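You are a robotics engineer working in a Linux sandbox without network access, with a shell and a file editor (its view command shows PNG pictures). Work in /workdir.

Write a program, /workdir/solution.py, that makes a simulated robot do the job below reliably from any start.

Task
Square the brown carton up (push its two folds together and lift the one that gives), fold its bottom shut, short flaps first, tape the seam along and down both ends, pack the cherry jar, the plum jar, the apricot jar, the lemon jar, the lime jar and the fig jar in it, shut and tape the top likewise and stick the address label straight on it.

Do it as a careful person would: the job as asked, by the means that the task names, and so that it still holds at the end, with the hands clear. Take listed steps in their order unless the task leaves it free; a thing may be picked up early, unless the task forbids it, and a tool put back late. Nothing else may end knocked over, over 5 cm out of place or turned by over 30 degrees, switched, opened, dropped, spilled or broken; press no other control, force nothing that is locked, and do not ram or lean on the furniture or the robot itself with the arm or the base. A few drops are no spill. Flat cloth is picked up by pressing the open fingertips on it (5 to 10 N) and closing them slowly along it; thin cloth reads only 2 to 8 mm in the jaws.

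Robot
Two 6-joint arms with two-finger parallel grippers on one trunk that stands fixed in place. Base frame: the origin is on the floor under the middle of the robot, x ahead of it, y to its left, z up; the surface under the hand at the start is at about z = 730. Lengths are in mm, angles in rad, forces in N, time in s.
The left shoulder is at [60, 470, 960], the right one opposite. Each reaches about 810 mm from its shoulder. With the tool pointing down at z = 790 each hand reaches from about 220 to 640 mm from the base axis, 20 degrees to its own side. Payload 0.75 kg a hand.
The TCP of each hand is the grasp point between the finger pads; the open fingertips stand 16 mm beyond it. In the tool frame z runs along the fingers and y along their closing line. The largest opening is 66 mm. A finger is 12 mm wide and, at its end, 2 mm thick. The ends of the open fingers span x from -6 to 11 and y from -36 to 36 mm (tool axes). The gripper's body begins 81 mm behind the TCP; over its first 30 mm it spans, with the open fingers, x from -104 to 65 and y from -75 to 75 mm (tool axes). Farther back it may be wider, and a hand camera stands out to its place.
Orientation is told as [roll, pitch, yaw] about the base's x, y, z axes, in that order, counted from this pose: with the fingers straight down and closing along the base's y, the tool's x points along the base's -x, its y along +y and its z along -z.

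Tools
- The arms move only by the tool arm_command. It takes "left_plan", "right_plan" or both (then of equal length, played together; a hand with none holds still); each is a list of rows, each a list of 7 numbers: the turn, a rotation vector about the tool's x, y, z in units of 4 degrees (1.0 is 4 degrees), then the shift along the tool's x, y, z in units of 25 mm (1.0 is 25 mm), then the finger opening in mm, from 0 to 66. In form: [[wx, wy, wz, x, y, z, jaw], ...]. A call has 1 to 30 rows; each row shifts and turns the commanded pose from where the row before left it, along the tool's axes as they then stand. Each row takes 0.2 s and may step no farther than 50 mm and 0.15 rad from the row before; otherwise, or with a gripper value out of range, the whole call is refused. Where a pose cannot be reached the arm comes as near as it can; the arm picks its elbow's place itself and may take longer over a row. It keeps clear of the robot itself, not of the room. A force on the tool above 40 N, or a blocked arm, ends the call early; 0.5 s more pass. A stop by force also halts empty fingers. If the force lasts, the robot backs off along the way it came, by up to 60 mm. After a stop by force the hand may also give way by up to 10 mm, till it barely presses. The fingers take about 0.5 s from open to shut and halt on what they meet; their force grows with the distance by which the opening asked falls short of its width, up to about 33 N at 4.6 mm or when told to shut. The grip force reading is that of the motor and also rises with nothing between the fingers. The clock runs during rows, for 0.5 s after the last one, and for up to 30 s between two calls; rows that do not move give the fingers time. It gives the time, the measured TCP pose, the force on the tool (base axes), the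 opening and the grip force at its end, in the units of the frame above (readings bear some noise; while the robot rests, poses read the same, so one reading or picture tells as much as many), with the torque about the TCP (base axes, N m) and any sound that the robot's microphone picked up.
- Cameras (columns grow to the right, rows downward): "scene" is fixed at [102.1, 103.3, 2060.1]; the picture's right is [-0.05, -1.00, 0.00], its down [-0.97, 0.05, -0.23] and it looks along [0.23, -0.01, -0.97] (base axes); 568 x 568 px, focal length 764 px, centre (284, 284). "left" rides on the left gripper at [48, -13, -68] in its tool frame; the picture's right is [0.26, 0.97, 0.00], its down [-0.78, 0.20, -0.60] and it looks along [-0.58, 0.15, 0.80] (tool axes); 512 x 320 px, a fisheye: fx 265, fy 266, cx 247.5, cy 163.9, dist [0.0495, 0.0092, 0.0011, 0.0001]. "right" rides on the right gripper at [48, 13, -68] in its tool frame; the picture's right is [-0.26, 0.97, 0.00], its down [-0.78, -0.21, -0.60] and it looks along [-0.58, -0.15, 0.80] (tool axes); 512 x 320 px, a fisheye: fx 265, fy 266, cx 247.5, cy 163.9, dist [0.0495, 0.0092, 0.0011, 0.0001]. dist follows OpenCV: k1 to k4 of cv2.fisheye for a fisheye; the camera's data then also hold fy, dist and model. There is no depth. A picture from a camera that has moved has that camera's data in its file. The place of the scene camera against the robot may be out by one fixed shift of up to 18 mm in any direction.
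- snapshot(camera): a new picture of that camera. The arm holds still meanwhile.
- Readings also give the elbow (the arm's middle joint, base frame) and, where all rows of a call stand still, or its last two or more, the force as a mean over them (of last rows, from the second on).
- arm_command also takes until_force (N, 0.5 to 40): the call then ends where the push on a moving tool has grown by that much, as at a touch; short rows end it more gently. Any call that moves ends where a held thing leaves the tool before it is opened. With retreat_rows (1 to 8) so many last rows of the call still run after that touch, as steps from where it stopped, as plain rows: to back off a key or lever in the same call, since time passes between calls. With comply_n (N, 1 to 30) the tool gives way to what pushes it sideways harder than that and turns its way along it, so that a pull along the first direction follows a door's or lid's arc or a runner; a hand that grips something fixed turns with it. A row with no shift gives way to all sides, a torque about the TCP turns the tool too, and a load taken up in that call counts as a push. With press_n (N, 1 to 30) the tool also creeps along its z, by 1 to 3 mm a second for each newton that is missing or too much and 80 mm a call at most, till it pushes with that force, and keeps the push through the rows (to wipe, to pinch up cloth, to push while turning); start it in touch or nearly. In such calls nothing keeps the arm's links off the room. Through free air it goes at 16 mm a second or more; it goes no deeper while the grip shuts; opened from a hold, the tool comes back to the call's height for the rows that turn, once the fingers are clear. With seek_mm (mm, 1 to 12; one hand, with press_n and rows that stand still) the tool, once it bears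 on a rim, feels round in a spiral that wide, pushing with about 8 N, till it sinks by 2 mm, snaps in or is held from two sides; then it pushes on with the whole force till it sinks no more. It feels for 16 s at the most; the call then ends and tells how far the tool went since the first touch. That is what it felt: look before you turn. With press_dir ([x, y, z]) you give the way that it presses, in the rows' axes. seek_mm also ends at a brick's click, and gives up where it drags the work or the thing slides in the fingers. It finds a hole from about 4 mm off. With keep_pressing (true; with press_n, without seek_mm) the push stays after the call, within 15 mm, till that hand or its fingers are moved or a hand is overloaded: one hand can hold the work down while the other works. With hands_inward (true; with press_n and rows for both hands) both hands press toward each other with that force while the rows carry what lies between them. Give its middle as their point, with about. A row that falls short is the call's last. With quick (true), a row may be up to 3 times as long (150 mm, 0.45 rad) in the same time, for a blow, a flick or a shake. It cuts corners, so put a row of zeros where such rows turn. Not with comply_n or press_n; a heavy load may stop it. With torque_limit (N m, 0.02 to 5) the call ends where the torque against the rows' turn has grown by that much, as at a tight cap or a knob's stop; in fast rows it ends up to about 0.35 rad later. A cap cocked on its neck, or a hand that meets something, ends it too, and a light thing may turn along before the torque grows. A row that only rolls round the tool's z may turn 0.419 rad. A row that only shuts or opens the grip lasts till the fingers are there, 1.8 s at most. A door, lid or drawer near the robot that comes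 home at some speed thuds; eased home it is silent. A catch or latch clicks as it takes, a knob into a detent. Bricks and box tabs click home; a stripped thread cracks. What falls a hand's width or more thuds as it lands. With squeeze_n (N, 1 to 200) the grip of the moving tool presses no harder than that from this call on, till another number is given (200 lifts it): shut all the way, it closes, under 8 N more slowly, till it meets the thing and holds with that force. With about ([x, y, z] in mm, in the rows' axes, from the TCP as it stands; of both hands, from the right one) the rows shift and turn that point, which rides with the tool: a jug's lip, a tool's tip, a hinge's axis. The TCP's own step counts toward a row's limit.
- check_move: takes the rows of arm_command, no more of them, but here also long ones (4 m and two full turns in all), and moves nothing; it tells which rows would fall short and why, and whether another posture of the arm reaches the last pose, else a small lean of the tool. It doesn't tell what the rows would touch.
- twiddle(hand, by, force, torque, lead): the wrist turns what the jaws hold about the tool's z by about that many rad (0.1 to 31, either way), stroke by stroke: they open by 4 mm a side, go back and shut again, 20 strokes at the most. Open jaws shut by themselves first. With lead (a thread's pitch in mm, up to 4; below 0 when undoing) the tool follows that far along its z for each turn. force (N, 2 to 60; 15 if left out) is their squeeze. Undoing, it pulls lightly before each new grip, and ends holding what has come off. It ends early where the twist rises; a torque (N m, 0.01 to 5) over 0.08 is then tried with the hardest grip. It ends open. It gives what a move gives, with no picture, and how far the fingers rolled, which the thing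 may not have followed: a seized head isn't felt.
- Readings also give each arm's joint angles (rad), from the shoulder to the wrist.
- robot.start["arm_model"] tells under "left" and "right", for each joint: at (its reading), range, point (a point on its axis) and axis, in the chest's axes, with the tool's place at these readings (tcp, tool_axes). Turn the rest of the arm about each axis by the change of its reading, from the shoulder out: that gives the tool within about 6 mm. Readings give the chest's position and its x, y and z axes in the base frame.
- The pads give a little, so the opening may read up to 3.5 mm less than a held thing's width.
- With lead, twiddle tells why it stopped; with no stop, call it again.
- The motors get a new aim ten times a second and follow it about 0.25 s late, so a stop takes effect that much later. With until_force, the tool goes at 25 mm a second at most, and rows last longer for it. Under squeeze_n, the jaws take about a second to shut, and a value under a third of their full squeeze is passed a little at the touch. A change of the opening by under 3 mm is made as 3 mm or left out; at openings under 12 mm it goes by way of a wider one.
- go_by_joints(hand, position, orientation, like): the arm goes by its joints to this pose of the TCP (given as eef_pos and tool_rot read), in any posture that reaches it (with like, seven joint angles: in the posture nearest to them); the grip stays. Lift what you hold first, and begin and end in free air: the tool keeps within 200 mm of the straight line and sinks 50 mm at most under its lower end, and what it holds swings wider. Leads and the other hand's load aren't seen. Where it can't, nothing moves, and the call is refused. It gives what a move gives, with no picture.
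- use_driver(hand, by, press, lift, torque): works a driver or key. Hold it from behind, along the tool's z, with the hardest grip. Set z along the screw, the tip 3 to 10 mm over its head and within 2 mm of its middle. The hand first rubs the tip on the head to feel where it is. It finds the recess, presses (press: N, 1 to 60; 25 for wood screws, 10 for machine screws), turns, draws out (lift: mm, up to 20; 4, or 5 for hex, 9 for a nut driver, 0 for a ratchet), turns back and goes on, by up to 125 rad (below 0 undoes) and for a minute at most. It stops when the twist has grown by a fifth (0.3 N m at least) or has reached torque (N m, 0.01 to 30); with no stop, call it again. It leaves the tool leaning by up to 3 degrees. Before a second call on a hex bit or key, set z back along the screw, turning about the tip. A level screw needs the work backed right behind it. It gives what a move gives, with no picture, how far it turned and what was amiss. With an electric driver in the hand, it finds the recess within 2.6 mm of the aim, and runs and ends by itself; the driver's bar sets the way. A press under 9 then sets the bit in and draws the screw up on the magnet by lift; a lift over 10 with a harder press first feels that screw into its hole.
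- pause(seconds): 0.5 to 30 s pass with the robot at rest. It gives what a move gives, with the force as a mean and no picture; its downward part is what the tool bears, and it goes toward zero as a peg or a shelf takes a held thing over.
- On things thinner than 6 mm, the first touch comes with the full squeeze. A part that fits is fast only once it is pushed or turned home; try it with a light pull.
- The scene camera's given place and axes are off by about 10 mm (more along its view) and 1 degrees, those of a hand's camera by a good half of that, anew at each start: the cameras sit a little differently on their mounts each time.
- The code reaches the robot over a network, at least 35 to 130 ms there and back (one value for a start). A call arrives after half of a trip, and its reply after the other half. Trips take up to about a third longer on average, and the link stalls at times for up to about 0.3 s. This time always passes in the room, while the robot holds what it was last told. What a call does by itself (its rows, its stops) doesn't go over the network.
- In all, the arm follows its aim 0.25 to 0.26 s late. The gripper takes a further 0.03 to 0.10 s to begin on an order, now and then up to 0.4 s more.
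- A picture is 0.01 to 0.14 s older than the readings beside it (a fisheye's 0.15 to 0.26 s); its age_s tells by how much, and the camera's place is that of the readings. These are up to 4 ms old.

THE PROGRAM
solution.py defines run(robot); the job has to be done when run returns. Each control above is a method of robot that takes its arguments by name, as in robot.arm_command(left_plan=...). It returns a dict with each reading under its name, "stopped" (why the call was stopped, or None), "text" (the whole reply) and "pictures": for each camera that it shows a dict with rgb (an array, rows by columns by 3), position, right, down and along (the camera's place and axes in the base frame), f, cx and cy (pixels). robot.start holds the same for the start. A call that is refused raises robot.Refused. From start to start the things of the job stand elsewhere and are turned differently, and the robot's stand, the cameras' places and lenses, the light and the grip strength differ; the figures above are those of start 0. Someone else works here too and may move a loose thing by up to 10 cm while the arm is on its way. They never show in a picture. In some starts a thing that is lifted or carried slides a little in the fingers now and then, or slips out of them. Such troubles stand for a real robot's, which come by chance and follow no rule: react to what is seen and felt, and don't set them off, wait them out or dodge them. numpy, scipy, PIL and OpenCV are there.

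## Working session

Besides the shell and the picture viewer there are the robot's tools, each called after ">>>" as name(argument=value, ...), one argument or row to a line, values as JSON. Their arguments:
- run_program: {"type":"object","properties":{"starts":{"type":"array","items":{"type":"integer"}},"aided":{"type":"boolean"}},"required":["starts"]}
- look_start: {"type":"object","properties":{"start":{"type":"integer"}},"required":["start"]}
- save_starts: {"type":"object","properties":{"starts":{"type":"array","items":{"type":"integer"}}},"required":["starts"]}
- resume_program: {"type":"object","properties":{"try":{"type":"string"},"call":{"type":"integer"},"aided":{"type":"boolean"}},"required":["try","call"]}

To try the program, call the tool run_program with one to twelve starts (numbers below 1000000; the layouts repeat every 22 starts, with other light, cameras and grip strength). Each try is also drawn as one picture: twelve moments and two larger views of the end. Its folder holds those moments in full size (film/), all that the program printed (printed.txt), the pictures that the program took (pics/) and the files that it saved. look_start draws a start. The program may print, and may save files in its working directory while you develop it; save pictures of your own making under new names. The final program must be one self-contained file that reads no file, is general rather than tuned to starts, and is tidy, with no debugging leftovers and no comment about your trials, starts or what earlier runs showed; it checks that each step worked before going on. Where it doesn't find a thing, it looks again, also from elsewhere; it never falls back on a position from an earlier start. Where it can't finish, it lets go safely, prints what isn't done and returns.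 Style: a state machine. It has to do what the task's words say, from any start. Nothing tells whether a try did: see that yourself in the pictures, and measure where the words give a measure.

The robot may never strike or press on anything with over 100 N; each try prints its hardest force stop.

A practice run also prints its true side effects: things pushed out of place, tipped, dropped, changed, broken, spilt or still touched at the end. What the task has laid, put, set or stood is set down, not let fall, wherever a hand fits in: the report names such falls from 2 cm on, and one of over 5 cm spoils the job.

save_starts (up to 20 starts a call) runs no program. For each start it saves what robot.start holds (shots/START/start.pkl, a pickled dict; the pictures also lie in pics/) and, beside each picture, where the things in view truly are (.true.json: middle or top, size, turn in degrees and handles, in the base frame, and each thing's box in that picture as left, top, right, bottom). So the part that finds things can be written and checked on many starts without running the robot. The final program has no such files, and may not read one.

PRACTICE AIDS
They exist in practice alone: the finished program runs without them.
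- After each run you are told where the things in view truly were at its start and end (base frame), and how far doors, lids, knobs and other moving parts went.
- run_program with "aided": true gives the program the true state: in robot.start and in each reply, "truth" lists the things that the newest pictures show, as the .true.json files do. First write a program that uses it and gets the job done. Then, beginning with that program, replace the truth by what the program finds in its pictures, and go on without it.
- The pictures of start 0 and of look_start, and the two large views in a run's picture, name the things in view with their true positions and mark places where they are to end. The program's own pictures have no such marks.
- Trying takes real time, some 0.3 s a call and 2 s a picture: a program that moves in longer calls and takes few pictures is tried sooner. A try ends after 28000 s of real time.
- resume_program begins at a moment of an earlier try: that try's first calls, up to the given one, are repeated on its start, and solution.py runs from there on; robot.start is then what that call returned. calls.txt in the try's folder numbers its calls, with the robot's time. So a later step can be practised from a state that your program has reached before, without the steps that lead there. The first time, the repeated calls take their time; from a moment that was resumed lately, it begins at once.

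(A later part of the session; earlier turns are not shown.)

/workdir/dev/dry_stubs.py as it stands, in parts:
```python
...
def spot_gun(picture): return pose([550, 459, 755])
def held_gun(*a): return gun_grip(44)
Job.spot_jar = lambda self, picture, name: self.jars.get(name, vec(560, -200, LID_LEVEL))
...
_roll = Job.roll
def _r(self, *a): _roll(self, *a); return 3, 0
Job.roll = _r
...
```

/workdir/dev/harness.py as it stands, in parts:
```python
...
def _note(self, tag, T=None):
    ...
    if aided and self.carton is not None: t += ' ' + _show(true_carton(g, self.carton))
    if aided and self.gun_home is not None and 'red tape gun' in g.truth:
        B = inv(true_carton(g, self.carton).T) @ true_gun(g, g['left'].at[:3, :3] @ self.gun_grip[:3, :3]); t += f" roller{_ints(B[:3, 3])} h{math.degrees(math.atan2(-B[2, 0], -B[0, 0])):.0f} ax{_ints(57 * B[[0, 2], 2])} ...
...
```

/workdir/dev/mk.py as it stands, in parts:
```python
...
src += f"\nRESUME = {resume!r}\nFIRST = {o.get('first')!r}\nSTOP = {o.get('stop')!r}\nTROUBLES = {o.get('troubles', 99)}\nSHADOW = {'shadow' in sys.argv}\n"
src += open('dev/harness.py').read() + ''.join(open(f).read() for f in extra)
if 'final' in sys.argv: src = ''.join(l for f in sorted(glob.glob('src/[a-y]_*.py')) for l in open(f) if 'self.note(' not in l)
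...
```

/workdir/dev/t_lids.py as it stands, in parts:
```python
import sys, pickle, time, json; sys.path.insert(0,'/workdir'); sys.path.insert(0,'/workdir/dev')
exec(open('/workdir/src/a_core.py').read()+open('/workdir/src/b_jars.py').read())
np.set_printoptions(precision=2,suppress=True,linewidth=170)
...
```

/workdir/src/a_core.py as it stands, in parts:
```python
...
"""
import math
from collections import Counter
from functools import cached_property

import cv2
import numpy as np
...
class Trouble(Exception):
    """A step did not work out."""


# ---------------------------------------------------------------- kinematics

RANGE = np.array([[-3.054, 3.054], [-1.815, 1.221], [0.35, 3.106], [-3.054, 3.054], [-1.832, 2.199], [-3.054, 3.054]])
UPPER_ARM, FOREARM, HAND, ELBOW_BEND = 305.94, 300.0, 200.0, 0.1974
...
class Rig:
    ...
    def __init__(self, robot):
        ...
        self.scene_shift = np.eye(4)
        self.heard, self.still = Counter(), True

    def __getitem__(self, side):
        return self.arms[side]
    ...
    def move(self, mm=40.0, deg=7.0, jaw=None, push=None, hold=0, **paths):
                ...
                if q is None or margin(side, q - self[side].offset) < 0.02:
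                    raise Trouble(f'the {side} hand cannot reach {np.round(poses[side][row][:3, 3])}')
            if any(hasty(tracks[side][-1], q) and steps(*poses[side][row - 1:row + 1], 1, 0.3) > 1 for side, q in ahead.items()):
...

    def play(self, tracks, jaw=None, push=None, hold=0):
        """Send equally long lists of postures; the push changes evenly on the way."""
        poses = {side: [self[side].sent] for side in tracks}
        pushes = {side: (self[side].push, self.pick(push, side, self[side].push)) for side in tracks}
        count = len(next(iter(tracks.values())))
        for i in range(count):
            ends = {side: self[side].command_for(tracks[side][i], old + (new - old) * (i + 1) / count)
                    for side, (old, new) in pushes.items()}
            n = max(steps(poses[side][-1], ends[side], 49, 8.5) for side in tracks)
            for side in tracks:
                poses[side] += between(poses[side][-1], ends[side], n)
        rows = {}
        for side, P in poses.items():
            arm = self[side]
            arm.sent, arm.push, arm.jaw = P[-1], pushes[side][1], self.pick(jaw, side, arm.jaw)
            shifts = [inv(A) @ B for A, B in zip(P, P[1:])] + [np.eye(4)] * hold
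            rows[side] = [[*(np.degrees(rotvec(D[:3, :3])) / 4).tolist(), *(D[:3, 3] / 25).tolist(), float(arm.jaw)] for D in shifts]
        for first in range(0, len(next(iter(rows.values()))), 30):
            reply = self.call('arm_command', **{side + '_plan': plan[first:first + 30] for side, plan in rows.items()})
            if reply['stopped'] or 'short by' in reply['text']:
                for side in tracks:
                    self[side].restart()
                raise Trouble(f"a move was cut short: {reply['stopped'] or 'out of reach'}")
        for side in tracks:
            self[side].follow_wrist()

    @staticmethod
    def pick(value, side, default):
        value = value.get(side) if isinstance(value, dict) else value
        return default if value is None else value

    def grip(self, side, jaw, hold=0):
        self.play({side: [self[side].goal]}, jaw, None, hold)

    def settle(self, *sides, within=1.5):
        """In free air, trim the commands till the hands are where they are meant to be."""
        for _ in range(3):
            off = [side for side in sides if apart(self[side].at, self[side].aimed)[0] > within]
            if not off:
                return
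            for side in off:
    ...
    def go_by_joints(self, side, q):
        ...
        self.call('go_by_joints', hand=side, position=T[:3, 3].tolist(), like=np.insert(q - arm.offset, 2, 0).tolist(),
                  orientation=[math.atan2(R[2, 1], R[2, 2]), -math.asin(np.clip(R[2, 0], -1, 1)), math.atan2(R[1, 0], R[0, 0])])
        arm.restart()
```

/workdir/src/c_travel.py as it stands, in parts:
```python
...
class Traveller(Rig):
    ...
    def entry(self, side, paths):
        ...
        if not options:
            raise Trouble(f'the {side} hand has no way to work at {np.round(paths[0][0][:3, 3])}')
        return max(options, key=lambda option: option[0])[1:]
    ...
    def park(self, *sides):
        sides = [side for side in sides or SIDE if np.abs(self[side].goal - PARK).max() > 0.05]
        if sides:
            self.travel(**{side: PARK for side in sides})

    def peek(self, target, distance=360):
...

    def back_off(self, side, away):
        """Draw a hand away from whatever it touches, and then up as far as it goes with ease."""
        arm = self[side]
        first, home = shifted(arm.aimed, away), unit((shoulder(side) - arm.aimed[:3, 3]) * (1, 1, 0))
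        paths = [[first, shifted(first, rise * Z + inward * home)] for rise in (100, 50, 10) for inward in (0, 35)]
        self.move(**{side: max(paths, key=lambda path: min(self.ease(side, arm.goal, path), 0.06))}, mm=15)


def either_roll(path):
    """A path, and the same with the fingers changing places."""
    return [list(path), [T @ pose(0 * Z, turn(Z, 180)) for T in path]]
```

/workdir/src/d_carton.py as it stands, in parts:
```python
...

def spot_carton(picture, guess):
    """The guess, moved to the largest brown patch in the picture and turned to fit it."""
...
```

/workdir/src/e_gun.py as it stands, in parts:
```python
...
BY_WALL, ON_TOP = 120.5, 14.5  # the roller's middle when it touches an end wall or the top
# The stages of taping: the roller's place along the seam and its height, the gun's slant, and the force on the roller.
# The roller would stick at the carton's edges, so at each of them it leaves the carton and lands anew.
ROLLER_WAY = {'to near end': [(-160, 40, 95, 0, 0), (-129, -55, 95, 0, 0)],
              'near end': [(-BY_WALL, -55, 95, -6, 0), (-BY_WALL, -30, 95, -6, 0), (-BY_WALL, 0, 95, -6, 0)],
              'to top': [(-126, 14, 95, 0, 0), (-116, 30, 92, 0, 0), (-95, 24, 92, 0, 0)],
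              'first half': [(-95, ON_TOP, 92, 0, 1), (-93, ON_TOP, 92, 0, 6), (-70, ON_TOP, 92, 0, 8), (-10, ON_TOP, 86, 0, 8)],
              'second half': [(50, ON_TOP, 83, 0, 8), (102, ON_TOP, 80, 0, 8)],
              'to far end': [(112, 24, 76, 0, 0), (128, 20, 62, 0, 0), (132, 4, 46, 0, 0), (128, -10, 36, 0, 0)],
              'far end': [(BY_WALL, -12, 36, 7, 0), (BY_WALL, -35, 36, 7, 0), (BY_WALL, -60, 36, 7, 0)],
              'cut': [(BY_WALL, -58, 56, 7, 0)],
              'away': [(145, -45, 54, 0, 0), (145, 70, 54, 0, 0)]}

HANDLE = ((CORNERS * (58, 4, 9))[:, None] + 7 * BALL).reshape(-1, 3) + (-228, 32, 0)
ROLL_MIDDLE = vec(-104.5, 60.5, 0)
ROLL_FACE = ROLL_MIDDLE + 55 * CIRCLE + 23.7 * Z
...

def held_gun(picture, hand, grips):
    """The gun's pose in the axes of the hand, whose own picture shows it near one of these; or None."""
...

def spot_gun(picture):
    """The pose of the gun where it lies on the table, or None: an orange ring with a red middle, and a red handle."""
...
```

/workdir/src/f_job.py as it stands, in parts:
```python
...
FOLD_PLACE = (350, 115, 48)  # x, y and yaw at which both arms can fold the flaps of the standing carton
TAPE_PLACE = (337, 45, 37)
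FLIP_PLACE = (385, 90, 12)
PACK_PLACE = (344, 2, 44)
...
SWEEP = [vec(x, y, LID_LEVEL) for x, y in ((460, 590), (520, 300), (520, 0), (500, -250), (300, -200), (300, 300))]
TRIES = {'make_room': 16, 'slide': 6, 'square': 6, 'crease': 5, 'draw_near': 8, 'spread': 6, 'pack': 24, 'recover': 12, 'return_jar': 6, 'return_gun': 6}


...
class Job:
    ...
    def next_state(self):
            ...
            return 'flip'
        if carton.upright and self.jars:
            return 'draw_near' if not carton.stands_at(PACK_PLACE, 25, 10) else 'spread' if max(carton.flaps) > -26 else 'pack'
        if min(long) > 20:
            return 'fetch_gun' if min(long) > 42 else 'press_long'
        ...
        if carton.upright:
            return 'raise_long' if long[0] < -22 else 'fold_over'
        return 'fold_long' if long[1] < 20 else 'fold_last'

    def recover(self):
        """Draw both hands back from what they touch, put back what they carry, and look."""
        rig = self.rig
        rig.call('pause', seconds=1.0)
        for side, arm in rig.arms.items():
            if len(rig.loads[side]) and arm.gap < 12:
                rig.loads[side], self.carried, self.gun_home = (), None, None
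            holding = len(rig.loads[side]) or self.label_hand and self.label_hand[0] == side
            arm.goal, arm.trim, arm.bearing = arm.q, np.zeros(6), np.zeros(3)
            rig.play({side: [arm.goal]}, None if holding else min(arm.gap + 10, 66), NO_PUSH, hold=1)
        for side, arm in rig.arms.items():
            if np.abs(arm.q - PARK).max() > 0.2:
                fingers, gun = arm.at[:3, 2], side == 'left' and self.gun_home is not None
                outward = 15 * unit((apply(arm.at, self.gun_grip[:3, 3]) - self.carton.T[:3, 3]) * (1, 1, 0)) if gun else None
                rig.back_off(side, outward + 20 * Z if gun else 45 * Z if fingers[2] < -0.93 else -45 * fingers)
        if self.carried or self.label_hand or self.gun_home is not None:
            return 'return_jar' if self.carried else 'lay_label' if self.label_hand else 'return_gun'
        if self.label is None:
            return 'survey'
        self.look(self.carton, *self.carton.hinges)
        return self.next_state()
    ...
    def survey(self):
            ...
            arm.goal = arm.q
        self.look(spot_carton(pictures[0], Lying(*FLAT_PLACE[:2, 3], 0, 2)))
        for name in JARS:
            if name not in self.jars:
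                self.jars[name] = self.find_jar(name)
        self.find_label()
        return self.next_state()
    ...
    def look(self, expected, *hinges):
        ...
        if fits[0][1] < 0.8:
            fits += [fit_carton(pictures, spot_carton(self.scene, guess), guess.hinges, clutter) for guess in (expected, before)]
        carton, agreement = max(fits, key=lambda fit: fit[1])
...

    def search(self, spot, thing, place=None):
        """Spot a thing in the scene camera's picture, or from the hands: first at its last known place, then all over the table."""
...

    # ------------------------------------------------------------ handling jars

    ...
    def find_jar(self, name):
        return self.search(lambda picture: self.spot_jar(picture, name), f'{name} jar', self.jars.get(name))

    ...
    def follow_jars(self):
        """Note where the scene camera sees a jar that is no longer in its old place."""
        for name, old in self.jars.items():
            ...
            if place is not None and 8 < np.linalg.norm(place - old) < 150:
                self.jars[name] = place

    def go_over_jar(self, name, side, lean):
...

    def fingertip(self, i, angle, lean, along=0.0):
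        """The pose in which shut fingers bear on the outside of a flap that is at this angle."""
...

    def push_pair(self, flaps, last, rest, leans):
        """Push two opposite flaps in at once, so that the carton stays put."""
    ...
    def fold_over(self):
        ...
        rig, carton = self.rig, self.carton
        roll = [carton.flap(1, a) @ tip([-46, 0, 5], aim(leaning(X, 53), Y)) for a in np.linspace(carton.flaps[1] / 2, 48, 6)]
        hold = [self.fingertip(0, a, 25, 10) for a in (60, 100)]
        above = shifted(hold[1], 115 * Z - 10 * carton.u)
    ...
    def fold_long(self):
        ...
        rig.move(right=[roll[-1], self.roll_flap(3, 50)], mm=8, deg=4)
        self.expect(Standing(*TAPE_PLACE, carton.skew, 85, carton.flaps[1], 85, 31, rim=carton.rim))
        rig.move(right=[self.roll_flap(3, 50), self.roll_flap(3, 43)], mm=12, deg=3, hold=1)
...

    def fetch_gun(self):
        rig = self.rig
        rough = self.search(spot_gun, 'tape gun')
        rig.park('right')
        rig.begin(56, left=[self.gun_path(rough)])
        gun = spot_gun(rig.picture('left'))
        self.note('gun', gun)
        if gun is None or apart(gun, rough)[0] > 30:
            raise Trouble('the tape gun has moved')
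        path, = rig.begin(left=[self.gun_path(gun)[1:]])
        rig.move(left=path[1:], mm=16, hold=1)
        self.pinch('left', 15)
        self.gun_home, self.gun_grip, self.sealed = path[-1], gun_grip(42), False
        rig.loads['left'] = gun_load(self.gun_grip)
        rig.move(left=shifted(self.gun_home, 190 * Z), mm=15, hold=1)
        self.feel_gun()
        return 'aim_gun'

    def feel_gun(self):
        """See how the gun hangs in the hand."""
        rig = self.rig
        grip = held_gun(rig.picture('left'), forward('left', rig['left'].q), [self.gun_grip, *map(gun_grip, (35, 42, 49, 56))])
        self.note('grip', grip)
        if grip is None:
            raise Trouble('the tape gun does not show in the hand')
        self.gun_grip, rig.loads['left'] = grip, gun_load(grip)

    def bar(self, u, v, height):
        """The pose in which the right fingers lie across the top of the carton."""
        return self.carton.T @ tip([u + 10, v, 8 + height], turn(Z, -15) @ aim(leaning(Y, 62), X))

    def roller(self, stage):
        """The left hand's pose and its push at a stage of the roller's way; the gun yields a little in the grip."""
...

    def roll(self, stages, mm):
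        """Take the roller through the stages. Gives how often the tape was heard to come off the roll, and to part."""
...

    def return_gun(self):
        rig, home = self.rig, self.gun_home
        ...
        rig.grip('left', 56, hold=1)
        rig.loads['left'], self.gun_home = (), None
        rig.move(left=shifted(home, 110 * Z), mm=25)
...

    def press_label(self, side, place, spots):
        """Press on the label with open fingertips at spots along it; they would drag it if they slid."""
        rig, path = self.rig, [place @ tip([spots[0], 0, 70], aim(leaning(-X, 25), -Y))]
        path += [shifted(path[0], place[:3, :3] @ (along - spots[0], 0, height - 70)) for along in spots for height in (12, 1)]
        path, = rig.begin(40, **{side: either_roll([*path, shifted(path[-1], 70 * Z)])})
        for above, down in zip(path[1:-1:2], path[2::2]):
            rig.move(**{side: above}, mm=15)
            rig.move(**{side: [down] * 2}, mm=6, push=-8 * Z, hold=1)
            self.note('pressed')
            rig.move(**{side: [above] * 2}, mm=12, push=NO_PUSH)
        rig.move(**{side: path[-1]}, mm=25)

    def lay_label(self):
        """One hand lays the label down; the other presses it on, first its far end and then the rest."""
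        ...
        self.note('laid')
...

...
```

```bash
cd /workdir && for s in 3 14; do echo "== $s"; grep -v "^     #" runs/096_start$s/log.txt | cut -c1-200 | grep "@\|look\|TROUBLE\|fix" | head -36; done
```

```text
== 3
survey @0
  fix [ 2.66 -4.18] spread [0.61 0.95]
  [43] look 24-30 [0.97] L[452,327,-13,2] err[90.8,-49.9,-177.5,-88.0] SUBST
stand @31
TROUBLE stand the left hand has no way to work at [509. 329. 908.] [1687, 867, 808]
recover @32
  [54] look 35-41 [0.98] L[419,180,167,-2] err[58.0,-197.6,3.0,-92.1] SUBST
stand @41
TROUBLE stand the left hand has no way to work at [509. 329. 908.] [1687, 867, 808]
recover @42
  [65] look 45-51 [0.98] L[418,181,167,-3] err[57.0,-196.1,2.2,-92.9] SUBST
stand @51
TROUBLE stand the left hand has no way to work at [509. 329. 908.] [1687, 867, 808]
recover @52
  [77] look 55-61 [0.98] L[420,180,167,-3] err[58.5,-196.9,2.8,-93.2] SUBST
stand @61
TROUBLE stand the left hand has no way to work at [509. 329. 908.] [1687, 867, 808]
== 14
survey @0
  fix [4.87 5.07] spread [0.85 0.74]
  [44] look 24-29 [-0.08,-0.08,-0.08] L[500,571,21,2] err[81.3,162.4,-118.3,-88.0] SUBST
stand @30
TROUBLE stand the left hand has no way to work at [532. 303. 908.] [1687, 867, 808]
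recover @31
  [57] look 34-40 [0.82] L[385,204,144,-2] err[-89.1,-113.8,181.4,-91.7] SUBST
stand @40
TROUBLE stand the left fingers have shut on nothing [1689, 1703]
recover @47
  [89] look 51-60 [0.81] L[472,325,-36,2] err[-3.7,-0.6,2.0,-0.2]
make_room @60
make_room @81
make_room @102
make_room @111
make_room @120
make_room @129
make_room @138
TROUBLE make_room the cherry jar is not in the hand [1596, 1589, 1575, 1542]
recover @151
  [217] look 155-161 [0.88] L[475,329,-37,2] err[-0.7,3.4,0.5,-0.2]
make_room @161
make_room @170
TROUBLE make_room the cherry jar is not in the hand [1596, 1589, 1575, 1542]
```

```bash
cd /workdir && rm -rf /tmp/src_bak3 && cp -r src /tmp/src_bak3 && cat > /tmp/ed1.py <<'E'
import re
def sub(f, a, b):
    s = open(f).read(); assert s.count(a) == 1, (f, a, s.count(a)); open(f, 'w').write(s.replace(a, b))
def cut(f, start, end, new):
    s = open(f).read(); i = s.index(start); j = s.index(end, i); open(f, 'w').write(s[:i] + new + s[j:])
E
cat > /tmp/e.py <<'E'
exec(open('/tmp/ed1.py').read())
A, T, D, G, J = 'src/a_core.py', 'src/c_travel.py', 'src/d_carton.py', 'src/e_gun.py', 'src/f_job.py'
sub(A, "import math\nfrom collections import Counter\n", "import math\nimport re\nfrom collections import Counter\nfrom contextlib import suppress\n")
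sub(A, '''    """A step did not work out."""
''', '''    """A step did not work out."""


class OutOfReach(Trouble):
    """An arm cannot do what was planned; nothing has moved."""
''')
sub(A, "raise Trouble(f'the {side} hand cannot reach", "raise OutOfReach(f'the {side} hand cannot reach")
sub(T, "raise Trouble(f'the {side} hand has no way", "raise OutOfReach(f'the {side} hand has no way")
sub(A, "        self.heard, self.still = Counter(), True\n", "        self.heard, self.still = Counter(), True\n        self.unsure = set()  # the arms whose commanded pose is known only roughly, since a stop\n")
cut(A, "    def play(self, tracks", "    @staticmethod", '''    def play(self, tracks, jaw=None, push=None, hold=0):
        """Go through equally long lists of postures; the push changes evenly on the way."""
        poses = {}
        for side, track in tracks.items():
            arm = self[side]
            pushes = np.linspace(arm.push, self.pick(push, side, arm.push), len(track) + 1)[1:]
            poses[side] = [arm.command_for(q, force) for q, force in zip(track, pushes)]
            poses[side] += poses[side][-1:] * hold
            arm.push, arm.jaw = pushes[-1], self.pick(jaw, side, arm.jaw)
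        ahead = [dict(zip(poses, stop)) for stop in zip(*poses.values())]
        while ahead:
            ahead = self.send(ahead)
        for side in tracks:
            self[side].follow_wrist()

    def send(self, stops):
        """Make one call's worth of the way through the stops, each a pose for every hand that moves. Gives the stops that are left."""
        rows = [{side: self[side].sent for side in stops[0]}]
        for stop in stops:
            n = max(steps(rows[-1][side], T, 49, 8.5) for side, T in stop.items())
            rows += [{side: blend(rows[-1][side], T, (i + 1) / n) for side, T in stop.items()} for i in range(n)]
        plans = {side + '_plan': [self.row(side, A[side], B[side]) for A, B in zip(rows, rows[1:31])] for side in stops[0]}
        unsure, self.unsure = self.unsure, set(SIDE)
        reply = self.call('arm_command', **plans)
        if not reply['stopped'] and 'short by' not in reply['text']:
            self.unsure = unsure
            for side, T in rows[:31][-1].items():
                self[side].sent = T
            return rows[31:]
        slid = re.search(r'row (\\d+) \\((left|right) hand\\): the held thing left', reply['stopped'] or '')
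        if slid and self[slid[2]].jaw > 0:  # a flap has slid between fingers that were not meant to hold it
            for side in (*stops[0], slid[2]):
                self[side].sent = self[side].told
            return rows[int(slid[1]):]
        for side in stops[0]:
            self[side].restart()
        raise Trouble(f"a move was cut short: {reply['stopped'] or 'out of reach'}")

    def row(self, side, A, B):
        D = inv(A) @ B
        return np.round([*np.degrees(rotvec(D[:3, :3])) / 4, *D[:3, 3] / 25, self[side].jaw], 6).tolist()

''')
sub(A, "R[0, 0])])\n        arm.restart()", "R[0, 0])])\n        arm.restart()\n        self.unsure.discard(side)")
sub(T, '''        sides = [side for side in sides or SIDE if np.abs(self[side].goal - PARK).max() > 0.05]
        if sides:
            self.travel(**{side: PARK for side in sides})
''', '''        goals = {side: PARK for side in sides or SIDE if np.abs(self[side].goal - PARK).max() > 0.05}
        if goals:
            self.travel(**goals)
        for side in sorted(self.unsure.intersection(goals)):
            self.go_by_joints(side, PARK)
''')
cut(T, "    def back_off(", "\n\ndef either_roll", '''    def back_off(self, side, away):
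        """Draw a hand away from whatever it touches, and then up, as far as it goes with ease."""
        arm = self[side]
        home = unit((shoulder(side) - arm.aimed[:3, 3]) * (1, 1, 0))
        firsts = [shifted(arm.aimed, share * away + inward * home) for share, inward in ((1, 0), (0.6, 0), (0.6, 15), (0.3, 25))]
        paths = [[first, shifted(first, rise * Z + inward * home)] for first in firsts for rise in (100, 50, 10) for inward in (0, 35)]
        with suppress(OutOfReach):
            self.move(**{side: max(paths, key=lambda path: min(self.ease(side, arm.goal, path), 0.06))}, mm=15)
''')
s = open(D).read(); i = s.index("def spot_carton(")
open(D, 'w').write(s[:i] + '''def spot_carton(pictures, guess):
    """The guess, moved to the largest patch that the pictures agree to be brown, and turned to fit it."""
    views = [plan_view(picture, (100, -400), (800, 700), middle_of(guess)[2], 8.0) for picture in pictures]
    brown = sum(shown * (is_brown(colours) > 0) for colours, shown, _ in views) / (sum(shown for _, shown, _ in views) + 0.5)
    brown = cv2.GaussianBlur(np.float32(brown), (0, 0), 10, borderType=cv2.BORDER_CONSTANT)
    place, values = views[0][2][np.unravel_index(brown.argmax(), brown.shape)], guess.values.copy()
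    values[:2] += (place - middle_of(guess))[:2]
    pictures = sorted(pictures, key=lambda picture: -picture.shows(picture.project(place + 150 * CIRCLE)).sum())[:3]
    fit = CartonFit(pictures, guess.changed(values), 6.0, ())
    turned = [fit.climb(values + a * np.eye(len(values))[2], (), (4, 2, 1)) for a in range(-45, 46, 15)]
    return guess.changed(max(turned, key=fit.score))
''')
sub(J, "spot_carton(pictures[0], Lying", "spot_carton(pictures, Lying")
sub(J, "spot_carton(self.scene, guess)", "spot_carton(pictures, guess)")
cut(J, "    def search(self", "    # ------------------------------------------------------------ handling jars", '''    def search(self, spot, thing, targets):
        """Spot a thing in the hands' pictures of one of the targets; None among them stands for the scene camera's picture."""
        for target in targets:
            for picture in [self.glance()] if target is None else self.rig.peek(target):
                found = spot(picture)
                if found is not None:
                    return found
        raise Trouble(f'the {thing} is not to be seen')

    def find_label(self):
        self.label = self.search(spot_label, 'label', [None, *([] if self.label is None else [self.label[:3, 3]]), *SWEEP[::-1]])
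        self.rig.blocks['feeder'] = feeder_blocks(self.label)[0]

''')
sub(J, "f'{name} jar', self.jars.get(name))", "f'{name} jar', [self.jars.get(name, SWEEP[2]), *SWEEP, None])")
sub(J, '''        """Note where the scene camera sees a jar that is no longer in its old place."""''', '''        """Take a closer look at each jar that the scene camera no longer sees in its old place."""''')
sub(J, "                self.jars[name] = place\n", "                self.jars[name] = self.find_jar(name)\n")
sub(J, "self.search(spot_gun, 'tape gun')", "self.search(spot_gun, 'tape gun', [None, *SWEEP])")
# the gun
cut(G, "def held_gun(", "def spot_gun(", '''def held_gun(picture, hand, last):
    """The gun's pose in the axes of the hand whose own picture shows it, or None. It is likely to be near its last one."""
    view = View(picture, apply(hand @ last, [-175, 32, 16]), 75, 0.4)
    fits = [trace_gun(view, hand @ grip, vec(6, 2, 5, 1, 8, 3)) for grip in (last, *map(gun_grip, (35, 42, 49, 56)))]
    gun, share = max(fits, key=lambda fit: fit[1] - 0.008 * apart(fit[0], hand @ last)[1])
    return inv(hand) @ gun if share > 0.68 else None


''')
cut(G, "# The stages of taping", "\nHANDLE =", '''# The stages of taping: the roller's place along the seam and its height, the gun's slant, and the force on the roller.
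# The roller would stick at the carton's edges, so at each of them it leaves the carton and lands anew.
ROLLER_WAY = {'to near end': [(-160, 40, 95, 0, 0), (-129, -50, 95, 0, 0)],
              'near end': [(-BY_WALL, -50, 95, -12, 0), (-BY_WALL, -29, 95, -12, 0), (-BY_WALL, -8, 95, -12, 0)],
              'to top': [(-126, 4, 95, 0, 0), (-126, 16, 95, 0, 0), (-116, 30, 92, 0, 0), (-95, 24, 92, 0, 0)],
              'first half': [(-95, ON_TOP, 92, 0, 1), (-93, ON_TOP, 92, 0, 6), (-70, ON_TOP, 92, 0, 8), (-10, ON_TOP, 86, 0, 8)],
              'second half': [(50, ON_TOP, 83, 0, 8), (102, ON_TOP, 80, 0, 8)],
              'to far end': [(112, 24, 76, 0, 0), (128, 20, 62, 0, 0), (132, 4, 46, 0, 0), (128, -6, 36, 0, 0)],
              'far end': [(BY_WALL, -7, 36, 12, 0), (BY_WALL, -28, 36, 12, 0), (BY_WALL, -50, 36, 12, 0)],
              'cut': [(BY_WALL, -50, 56, 12, 0), (BY_WALL, -50, 62, 12, 0)],
              'away': [(142, -42, 56, 0, 0), (140, 35, 60, 0, 0)]}
''')
cut(J, "    def fetch_gun(self)", "    def bar(self", '''    def fetch_gun(self):
        rig = self.rig
        rough = self.search(spot_gun, 'tape gun', [None, *SWEEP])
        rig.park('right')
        rig.begin(56, left=[self.gun_path(rough)])
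        gun = spot_gun(rig.picture('left'))
        self.note('gun', gun)
        if gun is None or apart(gun, rough)[0] > 30:
            raise Trouble('the tape gun has moved')
        path, = rig.begin(left=[self.gun_path(gun)[1:]])
        if self.gun_home is None or apart(self.gun_home, path[-1])[0] > 35:
            self.gun_home = path[-1]
        rig.move(left=path[1:], mm=16, hold=1)
        self.pinch('left', 15)
        self.gun_grip, self.sealed = gun_grip(42), False
        rig.loads['left'] = gun_load(self.gun_grip)
        rig.move(left=shifted(path[-1], 190 * Z), mm=15, hold=3)
        self.feel_gun()
        return 'aim_gun'

    def feel_gun(self):
        """See how the gun hangs in the hand; False if the picture does not tell."""
        rig = self.rig
        grip = held_gun(rig.picture('left'), forward('left', rig['left'].q), self.gun_grip)
        self.note('grip', grip)
        if rig['left'].gap < 15:
            raise Trouble('the tape gun has slipped out of the hand')
        if grip is not None:
            self.gun_grip, rig.loads['left'] = grip, gun_load(grip)
        return grip is not None

''')
sub(J, '''        self.feel_gun()
        self.note('aimed')
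''', '''        if not self.feel_gun() and not self.feel_gun():
            raise Trouble('the tape gun does not show in the hand')
        self.note('aimed')
''')
cut(J, "    def roll(self, stages", "    def return_gun(self)", '''    def roll(self, stages, mm=7, hold=0):
        """Take the roller through the stages. Gives how often the tape was heard to rip off the roll, and to snap."""
        rig = self.rig
        rig.heard.clear()
        for stage in stages:
            hand, push = self.roller(stage)
            rig.move(left=between(rig['left'].aimed, hand, 4), push=push, mm=mm, deg=4, hold=hold)
            self.note(f'{stage[:2]} f{stage[3]:.0f} {dict(rig.heard)}')
        return rig.heard.copy()

    def poise(self, stages):
        """Bring the roller through free air to where it is to land."""
        self.roll(stages, 16)
        self.feel_gun()
        self.roll(stages[-1:], 16)
        self.rig.settle('left')

    def press_roller(self, stage, forces, sound):
        """At a stage on an end wall, press ever harder till the sound is heard. Gives the force at which it came, or None."""
        return next((force for force in forces if self.roll([(*stage[:3], math.copysign(force, stage[3]), 0)], hold=2)[sound]), None)

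    def tape_wall(self, stages):
        """Roll along an end wall, where the gun yields in the grip by an unknown measure. Gives at how many stages the tape took, and the force."""
        found = [self.press_roller(stages[0], (6, 9, 12, 15), 'rip')]
        force = (found[0] or 12) + 3
        for stage in stages[1:]:
            found.append(self.press_roller(stage, range(force, min(force + 7, 22), 3), 'rip'))
            force = found[-1] or force
        return sum(map(bool, found)), force

    def tape(self):
        """Roll the tape up the near end, along the seam and down the far end, and cut it there."""
        rig, way = self.rig, ROLLER_WAY
        rig['left'].bearing = self.gun_grip[:3, 3]
        self.poise(way['to near end'])
        near, _ = self.tape_wall(way['near end'])
        self.poise(way['to top'])
        first = self.roll(way['first half'])
        rig.move(right=self.bar(50, 24, 18), mm=10, push=NO_PUSH)
        rig.move(right=[self.bar(50, -50, 18), self.bar(0, -50, 18)], mm=20)
        rig.move(right=self.bar(0, -50, 0), mm=6, push=-22 * Z, hold=1)
        second = self.roll(way['second half'])
        self.poise(way['to far end'])
        far, force = self.tape_wall(way['far end'])
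        any(self.press_roller(stage, (force, force + 3), 'snap') for stage in way['cut'])
        self.roll(way['away'], 16)
        rig['left'].bearing = np.zeros(3)
        rig.move(right=self.bar(0, -50, 70), mm=15, push=NO_PUSH)
        rig.park('right')
        self.sealed = min(near, first['rip'], second['rip'], far) >= 2 and not (first + second)['snap']
        self.note(f'heard {near} {dict(first)} {dict(second)} {far}')
        return 'return_gun'

''')
sub(J, "rig.loads['left'], self.gun_home = (), None", "rig.loads['left'], self.gun_grip = (), None")
cut(J, "    def recover(self)", "        if self.label is None:\n            return 'survey'", '''    def recover(self):
        """Draw both hands back from what they touch, put back what they carry, and look."""
        rig = self.rig
        rig.call('pause', seconds=1.0)
        for side, arm in rig.arms.items():
            if len(rig.loads[side]) and arm.gap < 12:
                rig.loads[side], self.carried, self.gun_grip = (), None, None
            if apart(arm.sent, arm.told)[0] > 50:
                arm.restart()
            holding = len(rig.loads[side]) or self.label_hand and self.label_hand[0] == side
            arm.goal, arm.trim, arm.bearing = arm.q, np.zeros(6), np.zeros(3)
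            rig.play({side: [arm.goal]}, None if holding else min(arm.gap + 14, 66), NO_PUSH, hold=1)
        for side, arm in rig.arms.items():
            if side == 'left' and self.gun_grip is not None:
                rig.back_off(side, 20 * Z + 15 * unit((apply(arm.at, self.gun_grip[:3, 3]) - self.carton.T[:3, 3]) * (1, 1, 0)))
            elif np.abs(arm.q - PARK).max() > 0.2:
                rig.back_off(side, 50 * Z if arm.at[2, 2] < -0.93 else -75 * arm.at[:3, 2])
        if self.carried or self.label_hand or self.gun_grip is not None:
            return 'return_jar' if self.carried else 'lay_label' if self.label_hand else 'return_gun'
''')
sub(J, "'return_gun': 6}", "'fetch_gun': 6, 'return_gun': 6}")
sub(J, "TRIES = {'make_room': 16, 'slide': 6, 'square': 6, 'crease': 5, 'draw_near': 8, 'spread': 6, 'pack': 24, 'recover': 12, 'return_jar': 6, ", "TRIES = {'make_room': 16, 'slide': 6, 'square': 6, 'crease': 5, 'draw_near': 8, 'spread': 6, 'pack': 24, 'recover': 12,\n         'return_jar': 6, ")
# folding
sub(J, '''        if carton.upright and self.jars:
            return 'draw_near' if not carton.stands_at(PACK_PLACE, 25, 10) else 'spread' if max(carton.flaps) > -26 else 'pack'
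''', '''        if carton.upright and (self.jars or max(short) < 68) and not carton.stands_at(PACK_PLACE, 25, 10):
            return 'draw_near'
        if carton.upright and self.jars:
            return 'spread' if max(carton.flaps) > -26 else 'pack'
''')
sub(J, "return 'raise_long' if long[0] < -22 else 'fold_over'", "return 'fold_over' if long[0] > -22 and carton.stands_at(SHUT_PLACE, 20, 7) else 'raise_long'")
cut(J, "    def fingertip(self", "    def push_pair(", '''    def fingertip(self, i, angle, lean, along=0.0, out=None):
        """The pose in which shut fingers bear on the outside of a flap that is at this angle, so far along and out from its hinge."""
        inward, out = -self.carton.flap(i, 0)[:3, 1], out or (53 if i in SHORT_FLAPS else 48)
        return tip(apply(self.carton.flap(i, angle), [along, 0, out]), aim(leaning(inward, lean), cross(Z, inward)))

    def push_paths(self, side, i, start, last, rest, leans, along=0.0):
        """A fingertip's ways as it comes down outside a flap, pushes it in, lets it come back gently and leaves it."""
        angles, paths = (*np.linspace(max(start - 25, -35), last, 10), *np.linspace(last, rest - 22, 5)), []
        hinge = self.carton.flap(i, 0)
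        sideways = math.copysign(1, cross(hinge[:3, 1], Z) @ (shoulder(side) - hinge[:3, 3]))
        for steeper, swing in ((0, 0), (10, 0), (20, 0), (10, 15), (20, 15), (20, 28), (30, 28)):
            path = [self.fingertip(i, a, np.interp(a, (70, last), leans) - steeper, along) for a in angles]
            path = [about(apply(T, 16 * Z), hinge[:3, 1], sideways * swing) @ T for T in path]
            outside = shifted(path[0], max(FLAP * sin(-start) - 10, 0) * hinge[:3, 1])
            paths.append([shifted(outside, 50 * Z), outside, *path, shifted(path[-1], 80 * Z)])
        return self.rig.prefer(side, paths)

''')
sub(J, "carton.flaps[1] / 2, 48, 6)]", "carton.flaps[1] / 2, 52, 6)]")
sub(J, "hold = [self.fingertip(0, a, 25, 10) for a in (60, 100)]", "hold = [self.fingertip(0, a, 25, 10, 33) for a in (45, 110)]")
sub(J, "Standing(*TAPE_PLACE, carton.skew, 85,", "Standing(*np.add(TAPE_PLACE, DRAG), carton.skew, 85,")
sub(J, "TAPE_PLACE = (337, 45, 37)\n", "TAPE_PLACE, DRAG = (337, 45, 37), (7, 6, 3)  # dragged by a flap, the carton stays that much behind the hand\n")
# the label
s = open(J).read(); i = s.index("    def press_label(")
open(J, 'w').write(s[:i] + '''    def press_label(self, side, place, spots):
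        """Press on the label with open fingertips at spots along it, and stay on the last. They would drag it if they slid."""
        for along in spots:
            above, down = (place @ tip([along, 0, height], self.presser) for height in (12, 1))
            self.rig.move(**{side: [shifted(self.rig[side].aimed, max((above - self.rig[side].aimed)[2, 3], 0) * Z), above]}, mm=15, push=NO_PUSH)
            self.rig.move(**{side: [down] * 2}, mm=6, push=-8 * Z, hold=1)
            self.note('pressed')

    def lay_label(self):
        """One hand lays the label down. The other presses it on, and holds it there while the first one lets go of its sticky end."""
        rig, (side, hold) = self.rig, self.label_hand
        place, helper = self.label_place(side), other(side)
        rig.park(helper)
        path, = rig.begin(**{side: [lay_path(place, hold)]})
        left_behind = spot_label(rig.picture('scene'))
        if left_behind is not None and apart(left_behind, self.label)[0] < 110:
            self.label_hand = None
            raise Trouble('the label is still on its feeder')
        rig.move(**{side: path[1:-1]}, mm=8, hold=1)
        self.note('laid')
        way = [place @ tip([along, 0, height], aim(leaning(-X, 25), -Y)) for along, height in ((48, 70), (48, 1), (-48, 1), (-20, 70))]
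        way, = rig.begin(40, **{helper: either_roll(way)})
        self.presser = (inv(place) @ way[0])[:3, :3]
        self.press_label(helper, place, (48, 28, 8, -10))
        rig.grip(side, 14, hold=1)
        self.label_hand, self.labelled = None, True
        rig.move(**{side: path[-1]}, mm=8)
        self.note('out')
        rig.move(**{side: shifted(backed(path[-1], 30), 50 * Z)}, mm=30)
        self.press_label(helper, place, (-30, -48))
        rig.move(**{helper: [shifted(rig[helper].aimed, 20 * Z), way[-1]]}, mm=30, push=NO_PUSH)
        return 'check_label'

    def check_label(self):
        rig = self.rig
        place = min((self.label_place(side) for side in SIDE), key=lambda T: 0)
        for side in SIDE:
            picture = rig.picture(side)
            for place in map(self.label_place, SIDE):
                label = trace_label(picture, place)
                self.note(f'label {side} {None if label is None else np.round(apart(label, place), 1).tolist()}')
        rig.picture('scene')
        self.note('label')
        return 'done'


def run(robot):
    Job(robot).work()
''')
sub('dev/harness.py', "if aided and self.gun_home is not None and", "if aided and self.gun_grip is not None and")
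E
python3 /tmp/e.py && cat dev/tp.py && cat dev/dry.py | head -60
```

```text
import sys,re,glob
for d in sorted(glob.glob(f'/workdir/runs/{sys.argv[1]}*')):
    heard=''; out=''
    for l in open(d+'/log.txt'):
        if l.startswith('tape @'): out=f"{d[-7:]} {l.strip()} "
        if 'note:' in l and 'heard' in l: heard+=''.join(w[0].upper() for w in re.findall('rip|snap',l))
        m=re.match(r'\s+\[\d+\] \(([-\d.]+),([-\d.]+)\).*?(roller\[[^]]*\])? h',l) or re.match(r'\s+\[\d+\] \(([-\d.]+),([-\d.]+)\)()',l)
        if m:
            u,h=float(m[1]),float(m[2]); r=re.search(r'roller(\[[^]]*\])',l)
            if abs(abs(u)-120.5)<0.1 or h==14.5 and u in(-93,102) or heard: out+=f"{'N' if u<-110 else 'F' if u>105 else 'T'}{r[1] if r else (u,h)}{heard} "
            heard=''
        g=re.search(r'droop (\d+)(?: err(\S+))?',l)
        if g and out: out+=f"d{g[1]}{'!' if g[2] and abs(float(g[2].split('][')[1].split(',')[1]))>4 else ''} "
        if 'heard {' in l or l.startswith('TROUBLE') and out: print(out); out=''
"""dry run of solution.py on a kinematic stand-in"""
import sys, pickle, time
sys.path.insert(0, '/workdir/dev')
exec(compile(open('/tmp/dry_solution.py').read(), 'solution.py', 'exec'))
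from layouts import flat, true_things
DRY = True; st = int(sys.argv[1]) if len(sys.argv) > 1 else 0
c, yaw, a, b = flat(st); DRY_FLAT = (*(c + 75 * b), yaw, 2)
PLAY[:] = 0; SAG[:] = 0; STIFFNESS[:] = 1e9
class Fake:
    class Refused(Exception): pass
    def __init__(s):
        s.start = pickle.load(open(f'/workdir/shots/{st}/start.pkl', 'rb')); s.start.pop('truth', None); s.t = 0; s.q = {k: np.delete(s.start[k + '_joint angles'], 2) for k in SIDE}; s.jaw = {k: 66 for k in SIDE}; s.worst = {}
    def reply(s):
        r = dict(s.start, text='', stopped=None, time=s.t)
        for k in SIDE:
            T = forward(k, s.q[k]); R = T[:3, :3] @ DOWN
            r.update({k + '_eef_pos': T[:3, 3], k + '_joint angles': np.insert(s.q[k], 2, 0), k + '_finger_gap': s.jaw[k], k + '_tool_rot': [math.atan2(R[2, 1], R[2, 2]), -math.asin(np.clip(R[2, 0], -1, 1)), math.atan2(R[1, 0], R[0, 0])]})
        return r
    def arm_command(s, **p):
        plans = {k: p[k + '_plan'] for k in SIDE if k + '_plan' in p}; n = len(next(iter(plans.values()))); s.t += 0.2 * n + 0.7
        for i in range(n):
            for k, rows in plans.items():
                r = rows[i]; q = nearest_posture(k, forward(k, s.q[k]) @ pose(np.array(r[3:6]) * 25, spin(np.radians(r[:3]) * 4)), s.q[k]); s.q[k] = q; s.jaw[k] = r[6]
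                w = s.worst.setdefault(G.state, {}); w[k] = min(w.get(k, 9), margin(k, q)); pts, rad = arm_balls(k, q)
                w['room'] = min(w.get('room', 999), min((bl.distance(pts[2:]) - rad[2:] + (50 if j == 0 else 0)).min() for j, bl in enumerate(ROOM)))
            (p1, r1), (p2, r2) = [arm_balls(k, s.q[k]) for k in SIDE]; w['arms'] = min(w.get('arms', 999), (np.linalg.norm(p1[:, None] - p2, axis=-1) - r1[:, None] - r2).min()); w['t'] = s.t
        return s.reply()
    def go_by_joints(s, hand, like, **k): s.q[hand] = np.delete(like, 2); s.t += 2; return s.reply()
    def pause(s, seconds): s.t += seconds; return s.reply()
    def snapshot(s, camera): return s.reply()
def calibrate(rig, pictures): return {k: vec(*true_things(st)[k + ' jar']['centre'][:2], LID_LEVEL) for k in JARS if k + ' jar' in true_things(st)}
_init = Job.__init__
def _i(self, robot):
    global G, JOB; _init(self, robot); G = self.rig; JOB = self
Job.__init__ = _i
exec(open('/workdir/dev/dry_stubs.py').read())
LOG = []; import faulthandler; faulthandler.dump_traceback_later(100, exit=True)
_log = lambda *a: (LOG.append(str(a[0]).split()[0]), a[0] == 'TROUBLE' and print(*a))
R = Fake(); t0 = time.time(); run(R)
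if 'v' in sys.argv:
    for k, w in R.worst.items(): print(f'{k:12s}', ' '.join(f'{a}={b:.2f}' if a in SIDE else f'{a}={b:.0f}' for a, b in w.items()))
print(f"start {st}: {G.state} t={R.t:.0f} jar moves {getattr(R, 'moves', 0)} slides {LOG.count('slide')} cpu {time.time() - t0:.0f}", {k: (round(w['room']), round(w['arms'])) for k, w in R.worst.items() if w['room'] < -5 or w['arms'] < -10})
```

```bash
cd /workdir && cat > /tmp/e.py <<'E'
exec(open('/tmp/ed1.py').read())
A, T, D, G, J = 'src/a_core.py', 'src/c_travel.py', 'src/d_carton.py', 'src/e_gun.py', 'src/f_job.py'
sub(G, "(-BY_WALL, -29, 95", "(-BY_WALL, -27, 95")
sub(J, '''        any(self.press_roller(stage, (force, force + 3), 'snap') for stage in way['cut'])
''', '''        for stage in way['cut']:
            if self.press_roller(stage, (force, force + 3), 'snap'):
                break
''')
cut(J, "    def press_label(", "    def lay_label(", '''    def press_label(self, side, touches):
        """Press on the label in each of the poses, and stay in the last. The fingertips would drag the label if they slid."""
        rig = self.rig
        for touch in touches:
            lift = max((touch - rig[side].aimed)[2, 3] + 12, 0)
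            rig.move(**{side: [shifted(rig[side].aimed, lift * Z), shifted(touch, 12 * Z)]}, mm=15, push=NO_PUSH)
            rig.move(**{side: [touch] * 2}, mm=6, push=-8 * Z, hold=1)
            self.note('pressed')

''')
cut(J, "        way = [place @ tip([along", "        rig.grip(side, 14, hold=1)", '''        touches = [place @ tip([along, 0, 1], aim(leaning(-X, 25), -Y)) for along in (48, 28, 8, -10, -30, -48)]
        (_, *touches, clear), = rig.begin(40, **{helper: either_roll([shifted(touches[0], 60 * Z), *touches, shifted(touches[3], 70 * Z)])})
        self.press_label(helper, touches[:4])
''')
sub(J, "        self.press_label(helper, place, (-30, -48))\n        rig.move(**{helper: [shifted(rig[helper].aimed, 20 * Z), way[-1]]}", "        self.press_label(helper, touches[4:])\n        rig.move(**{helper: [shifted(touches[-1], 20 * Z), clear]}")
sub(J, "        place = min((self.label_place(side) for side in SIDE), key=lambda T: 0)\n", "")
sub('dev/dry_stubs.py', "def _r(self, *a): _roll(self, *a); return 3, 0", "def _r(self, *a, **k): _roll(self, *a, **k); return Counter(rip=3, snap=int(a[0][0][2] == 56))")
sub('dev/dry_stubs.py', "def held_gun(*a): return gun_grip(44)", "def held_gun(*a): return gun_grip(38 + 17 * (st % 2))")
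E
python3 /tmp/e.py; cat > dev/tp.py <<'E'
import sys,re,glob
for d in sorted(glob.glob(f'/workdir/runs/{sys.argv[1]}*')):
    heard=''; out=''
    for l in open(d+'/log.txt'):
        if l.startswith('tape @'): out=f"{d.split('start')[1]:>3} {l.strip()[5:]} "
        if 'note:' in l and 'heard' in l: heard+=''.join(w[0].upper() for w in re.findall('rip|snap',l))
        m=re.match(r'\s+\[\d+\] \(([-\d.]+),([-\d.]+)\) f(-?\d+)',l)
        if m:
            u,h,f=float(m[1]),float(m[2]),abs(int(m[3])); r=re.search(r'roller\[(-?\d+),(-?\d+),(-?\d+)\]',l)
            if abs(abs(u)-120.5)<0.1: out+=f"{'N' if u<0 else 'F'}{f}"+(f"({r[2]},{r[3]})" if r and heard else '')+f"{heard} "
            elif heard: out+=f"T{f'({r[1]},{r[2]})' if r else int(u)}{heard} "
            heard=''
        g=re.search(r'droop (\d+)(?: err(\S+))?',l)
        if g and out: out+=f"d{g[1]}{'!' if g[2] and abs(float(g[2].split('][')[1].split(',')[1]))>4 else ''} "
        if '] heard ' in l or l.startswith('TROUBLE') and out: print(out); out=''
E
python3 dev/mk.py troubles=0 && timeout 560 sh dev/dryall.sh | cut -c1-220
```

```text
The carton is packed, taped and labelled.
start 0: check_label t=1064 jar moves 10 slides 1 cpu 23 {}
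The carton is packed, taped and labelled.
start 1: check_label t=1090 jar moves 11 slides 1 cpu 25 {}
The carton is packed, taped and labelled.
start 2: check_label t=1033 jar moves 8 slides 1 cpu 23 {}
The carton is packed, taped and labelled.
start 3: check_label t=1085 jar moves 10 slides 2 cpu 25 {}
The carton is packed, taped and labelled.
start 4: check_label t=1057 jar moves 9 slides 1 cpu 23 {}
The carton is packed, taped and labelled.
start 5: check_label t=1098 jar moves 10 slides 2 cpu 24 {}
The carton is packed, taped and labelled.
start 6: check_label t=1143 jar moves 13 slides 1 cpu 26 {}
The carton is packed, taped and labelled.
start 7: check_label t=1041 jar moves 8 slides 1 cpu 23 {}
The carton is packed, taped and labelled.
start 8: check_label t=1078 jar moves 10 slides 1 cpu 24 {}
The carton is packed, taped and labelled.
start 9: check_label t=1067 jar moves 10 slides 1 cpu 24 {}
The carton is packed, taped and labelled.
start 10: check_label t=1095 jar moves 10 slides 1 cpu 24 {}
The carton is packed, taped and labelled.
start 11: check_label t=1064 jar moves 10 slides 1 cpu 24 {}
The carton is packed, taped and labelled.
start 12: check_label t=1061 jar moves 9 slides 1 cpu 24 {}
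The carton is packed, taped and labelled.
start 13: check_label t=1073 jar moves 10 slides 1 cpu 25 {}
The carton is packed, taped and labelled.
start 14: check_label t=1104 jar moves 11 slides 2 cpu 25 {}
The carton is packed, taped and labelled.
start 15: check_label t=1105 jar moves 11 slides 1 cpu 25 {}
The carton is packed, taped and labelled.
start 16: check_label t=1081 jar moves 10 slides 1 cpu 24 {}
The carton is packed, taped and labelled.
start 17: check_label t=1075 jar moves 10 slides 1 cpu 24 {}
The carton is packed, taped and labelled.
start 18: check_label t=1076 jar moves 10 slides 1 cpu 24 {}
The carton is packed, taped and labelled.
start 19: check_label t=1072 jar moves 10 slides 1 cpu 24 {}
The carton is packed, taped and labelled.
start 20: check_label t=1097 jar moves 11 slides 1 cpu 24 {}
lay_label: the left hand has no way to work at [319.  47. 914.]
stopped lay_label
start 21: lay_label t=1189 jar moves 14 slides 4 cpu 29 {}
```

```bash
cd /workdir && cat > /tmp/t.py <<'E'
exec(open('/workdir/dev/t_fit.py').read())
for d in sorted(glob.glob('/workdir/runs/096*')):
    job,_=pickle.load(open(sorted(glob.glob(d+'/ck_*'))[0],'rb')); rig=job.rig
    ps=[pic(f)[0] for f in sorted(glob.glob(d+'/p_*'))[:11]]
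    for p in ps: rig.place(p)
    t0=time.time(); c=spot_carton(ps, Lying(*FLAT_PLACE[:2,3],0,2)); 
    sys.path.insert(0,'/workdir/dev'); from layouts import flat
    m,yaw,a,b=flat(int(d.split('start')[1])); print(d[-8:], c.values, (m+75*b)[:2], round(yaw), round(time.time()-t0,1))
from layouts import true_things
for st in range(22):
    t=true_things(st).get('address label')
    if not t: print(st,'none'); continue
    job.label=pose(t['centre'],turn(Z,t['yaw']+90)); o=[]
    for P in (SHUT_PLACE,(367,29,45),(380,36,33),(355,20,40)):
        job.carton=Standing(*P,0,90,90,90,90,rim=UPRIGHT); w=job.label_ways(); b=max(w,key=lambda w:w[0]); o.append(f'{b[1][0]}{b[0]:.2f}')
    print(st,t['centre'][:2],t['yaw']+90,o)
E
timeout 500 python3 /tmp/t.py
```

```text
6_start0 [404.   263.35   0.     2.  ] [407. 255.] 0 0.3
6_start1 [396.   251.35  -6.     2.  ] [403.51 245.04] -8 0.3
_start12 [376.   275.35   0.     2.  ] [380. 270.] 0 0.3
_start14 [472.   335.35 -37.5    2.  ] [470.4  320.22] -38 0.3
_start17 [388.   255.35 -21.     2.  ] [386.98 254.9 ] -20 0.3
6_start3 [452.   331.35 -13.5    2.  ] [446.72 329.75] -13 0.3
6_start7 [392.   243.35 -27.     2.  ] [383.32 242.87] -25 0.4
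6_start9 [316.   243.35  -1.5    2.  ] [318.97 246.26] -2 0.3
0 [624.0, -114.0] 14.0 ['r0.35', 'r0.35', 'r0.35', 'r0.35']
1 [583.0, -122.0] 0.0 ['r0.35', 'r0.35', 'r0.35', 'r0.35']
2 [610.0, -110.0] 0.0 ['r0.35', 'r0.35', 'r0.35', 'r0.35']
3 [626.0, -113.0] 19.0 ['r0.35', 'r0.35', 'r0.35', 'r0.35']
4 [647.0, -99.0] -6.0 ['r0.32', 'r0.32', 'r0.32', 'r0.32']
5 [622.0, -117.0] -20.0 ['r0.35', 'r0.35', 'r0.35', 'r0.35']
6 [610.0, -110.0] 0.0 ['r0.35', 'r0.35', 'r0.35', 'r0.35']
7 [629.0, -173.0] 9.0 ['r0.35', 'r0.35', 'r0.35', 'r0.35']
8 [602.0, -122.0] 2.0 ['r0.35', 'r0.35', 'r0.35', 'r0.35']
9 [549.0, -195.0] 12.0 ['r0.35', 'r0.35', 'r0.35', 'r0.35']
10 [610.0, -110.0] 0.0 ['r0.35', 'r0.35', 'r0.35', 'r0.35']
11 [625.0, -188.0] 3.0 ['r0.35', 'r0.35', 'r0.35', 'r0.35']
12 [610.0, -110.0] 0.0 ['r0.35', 'r0.35', 'r0.35', 'r0.35']
13 [634.0, -125.0] -17.0 ['r0.34', 'r0.34', 'r0.34', 'r0.34']
14 [640.0, -84.0] 9.0 ['r0.34', 'r0.34', 'r0.34', 'r0.34']
15 [623.0, -150.0] -15.0 ['r0.35', 'r0.35', 'r0.35', 'r0.35']
16 [580.0, -158.0] 3.0 ['r0.35', 'r0.35', 'r0.35', 'r0.35']
17 [571.0, -32.0] 0.0 ['r0.34', 'r0.34', 'r0.34', 'r0.34']
18 [610.0, -110.0] 0.0 ['r0.35', 'r0.35', 'r0.35', 'r0.35']
19 [610.0, -110.0] 0.0 ['r0.35', 'r0.35', 'r0.35', 'r0.35']
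20 [610.0, -110.0] 0.0 ['r0.35', 'r0.35', 'r0.35', 'r0.35']
21 [639.0, 68.0] -19.0 ['l-0.02', 'l-0.01', 'l-0.04', 'l-0.06']
```

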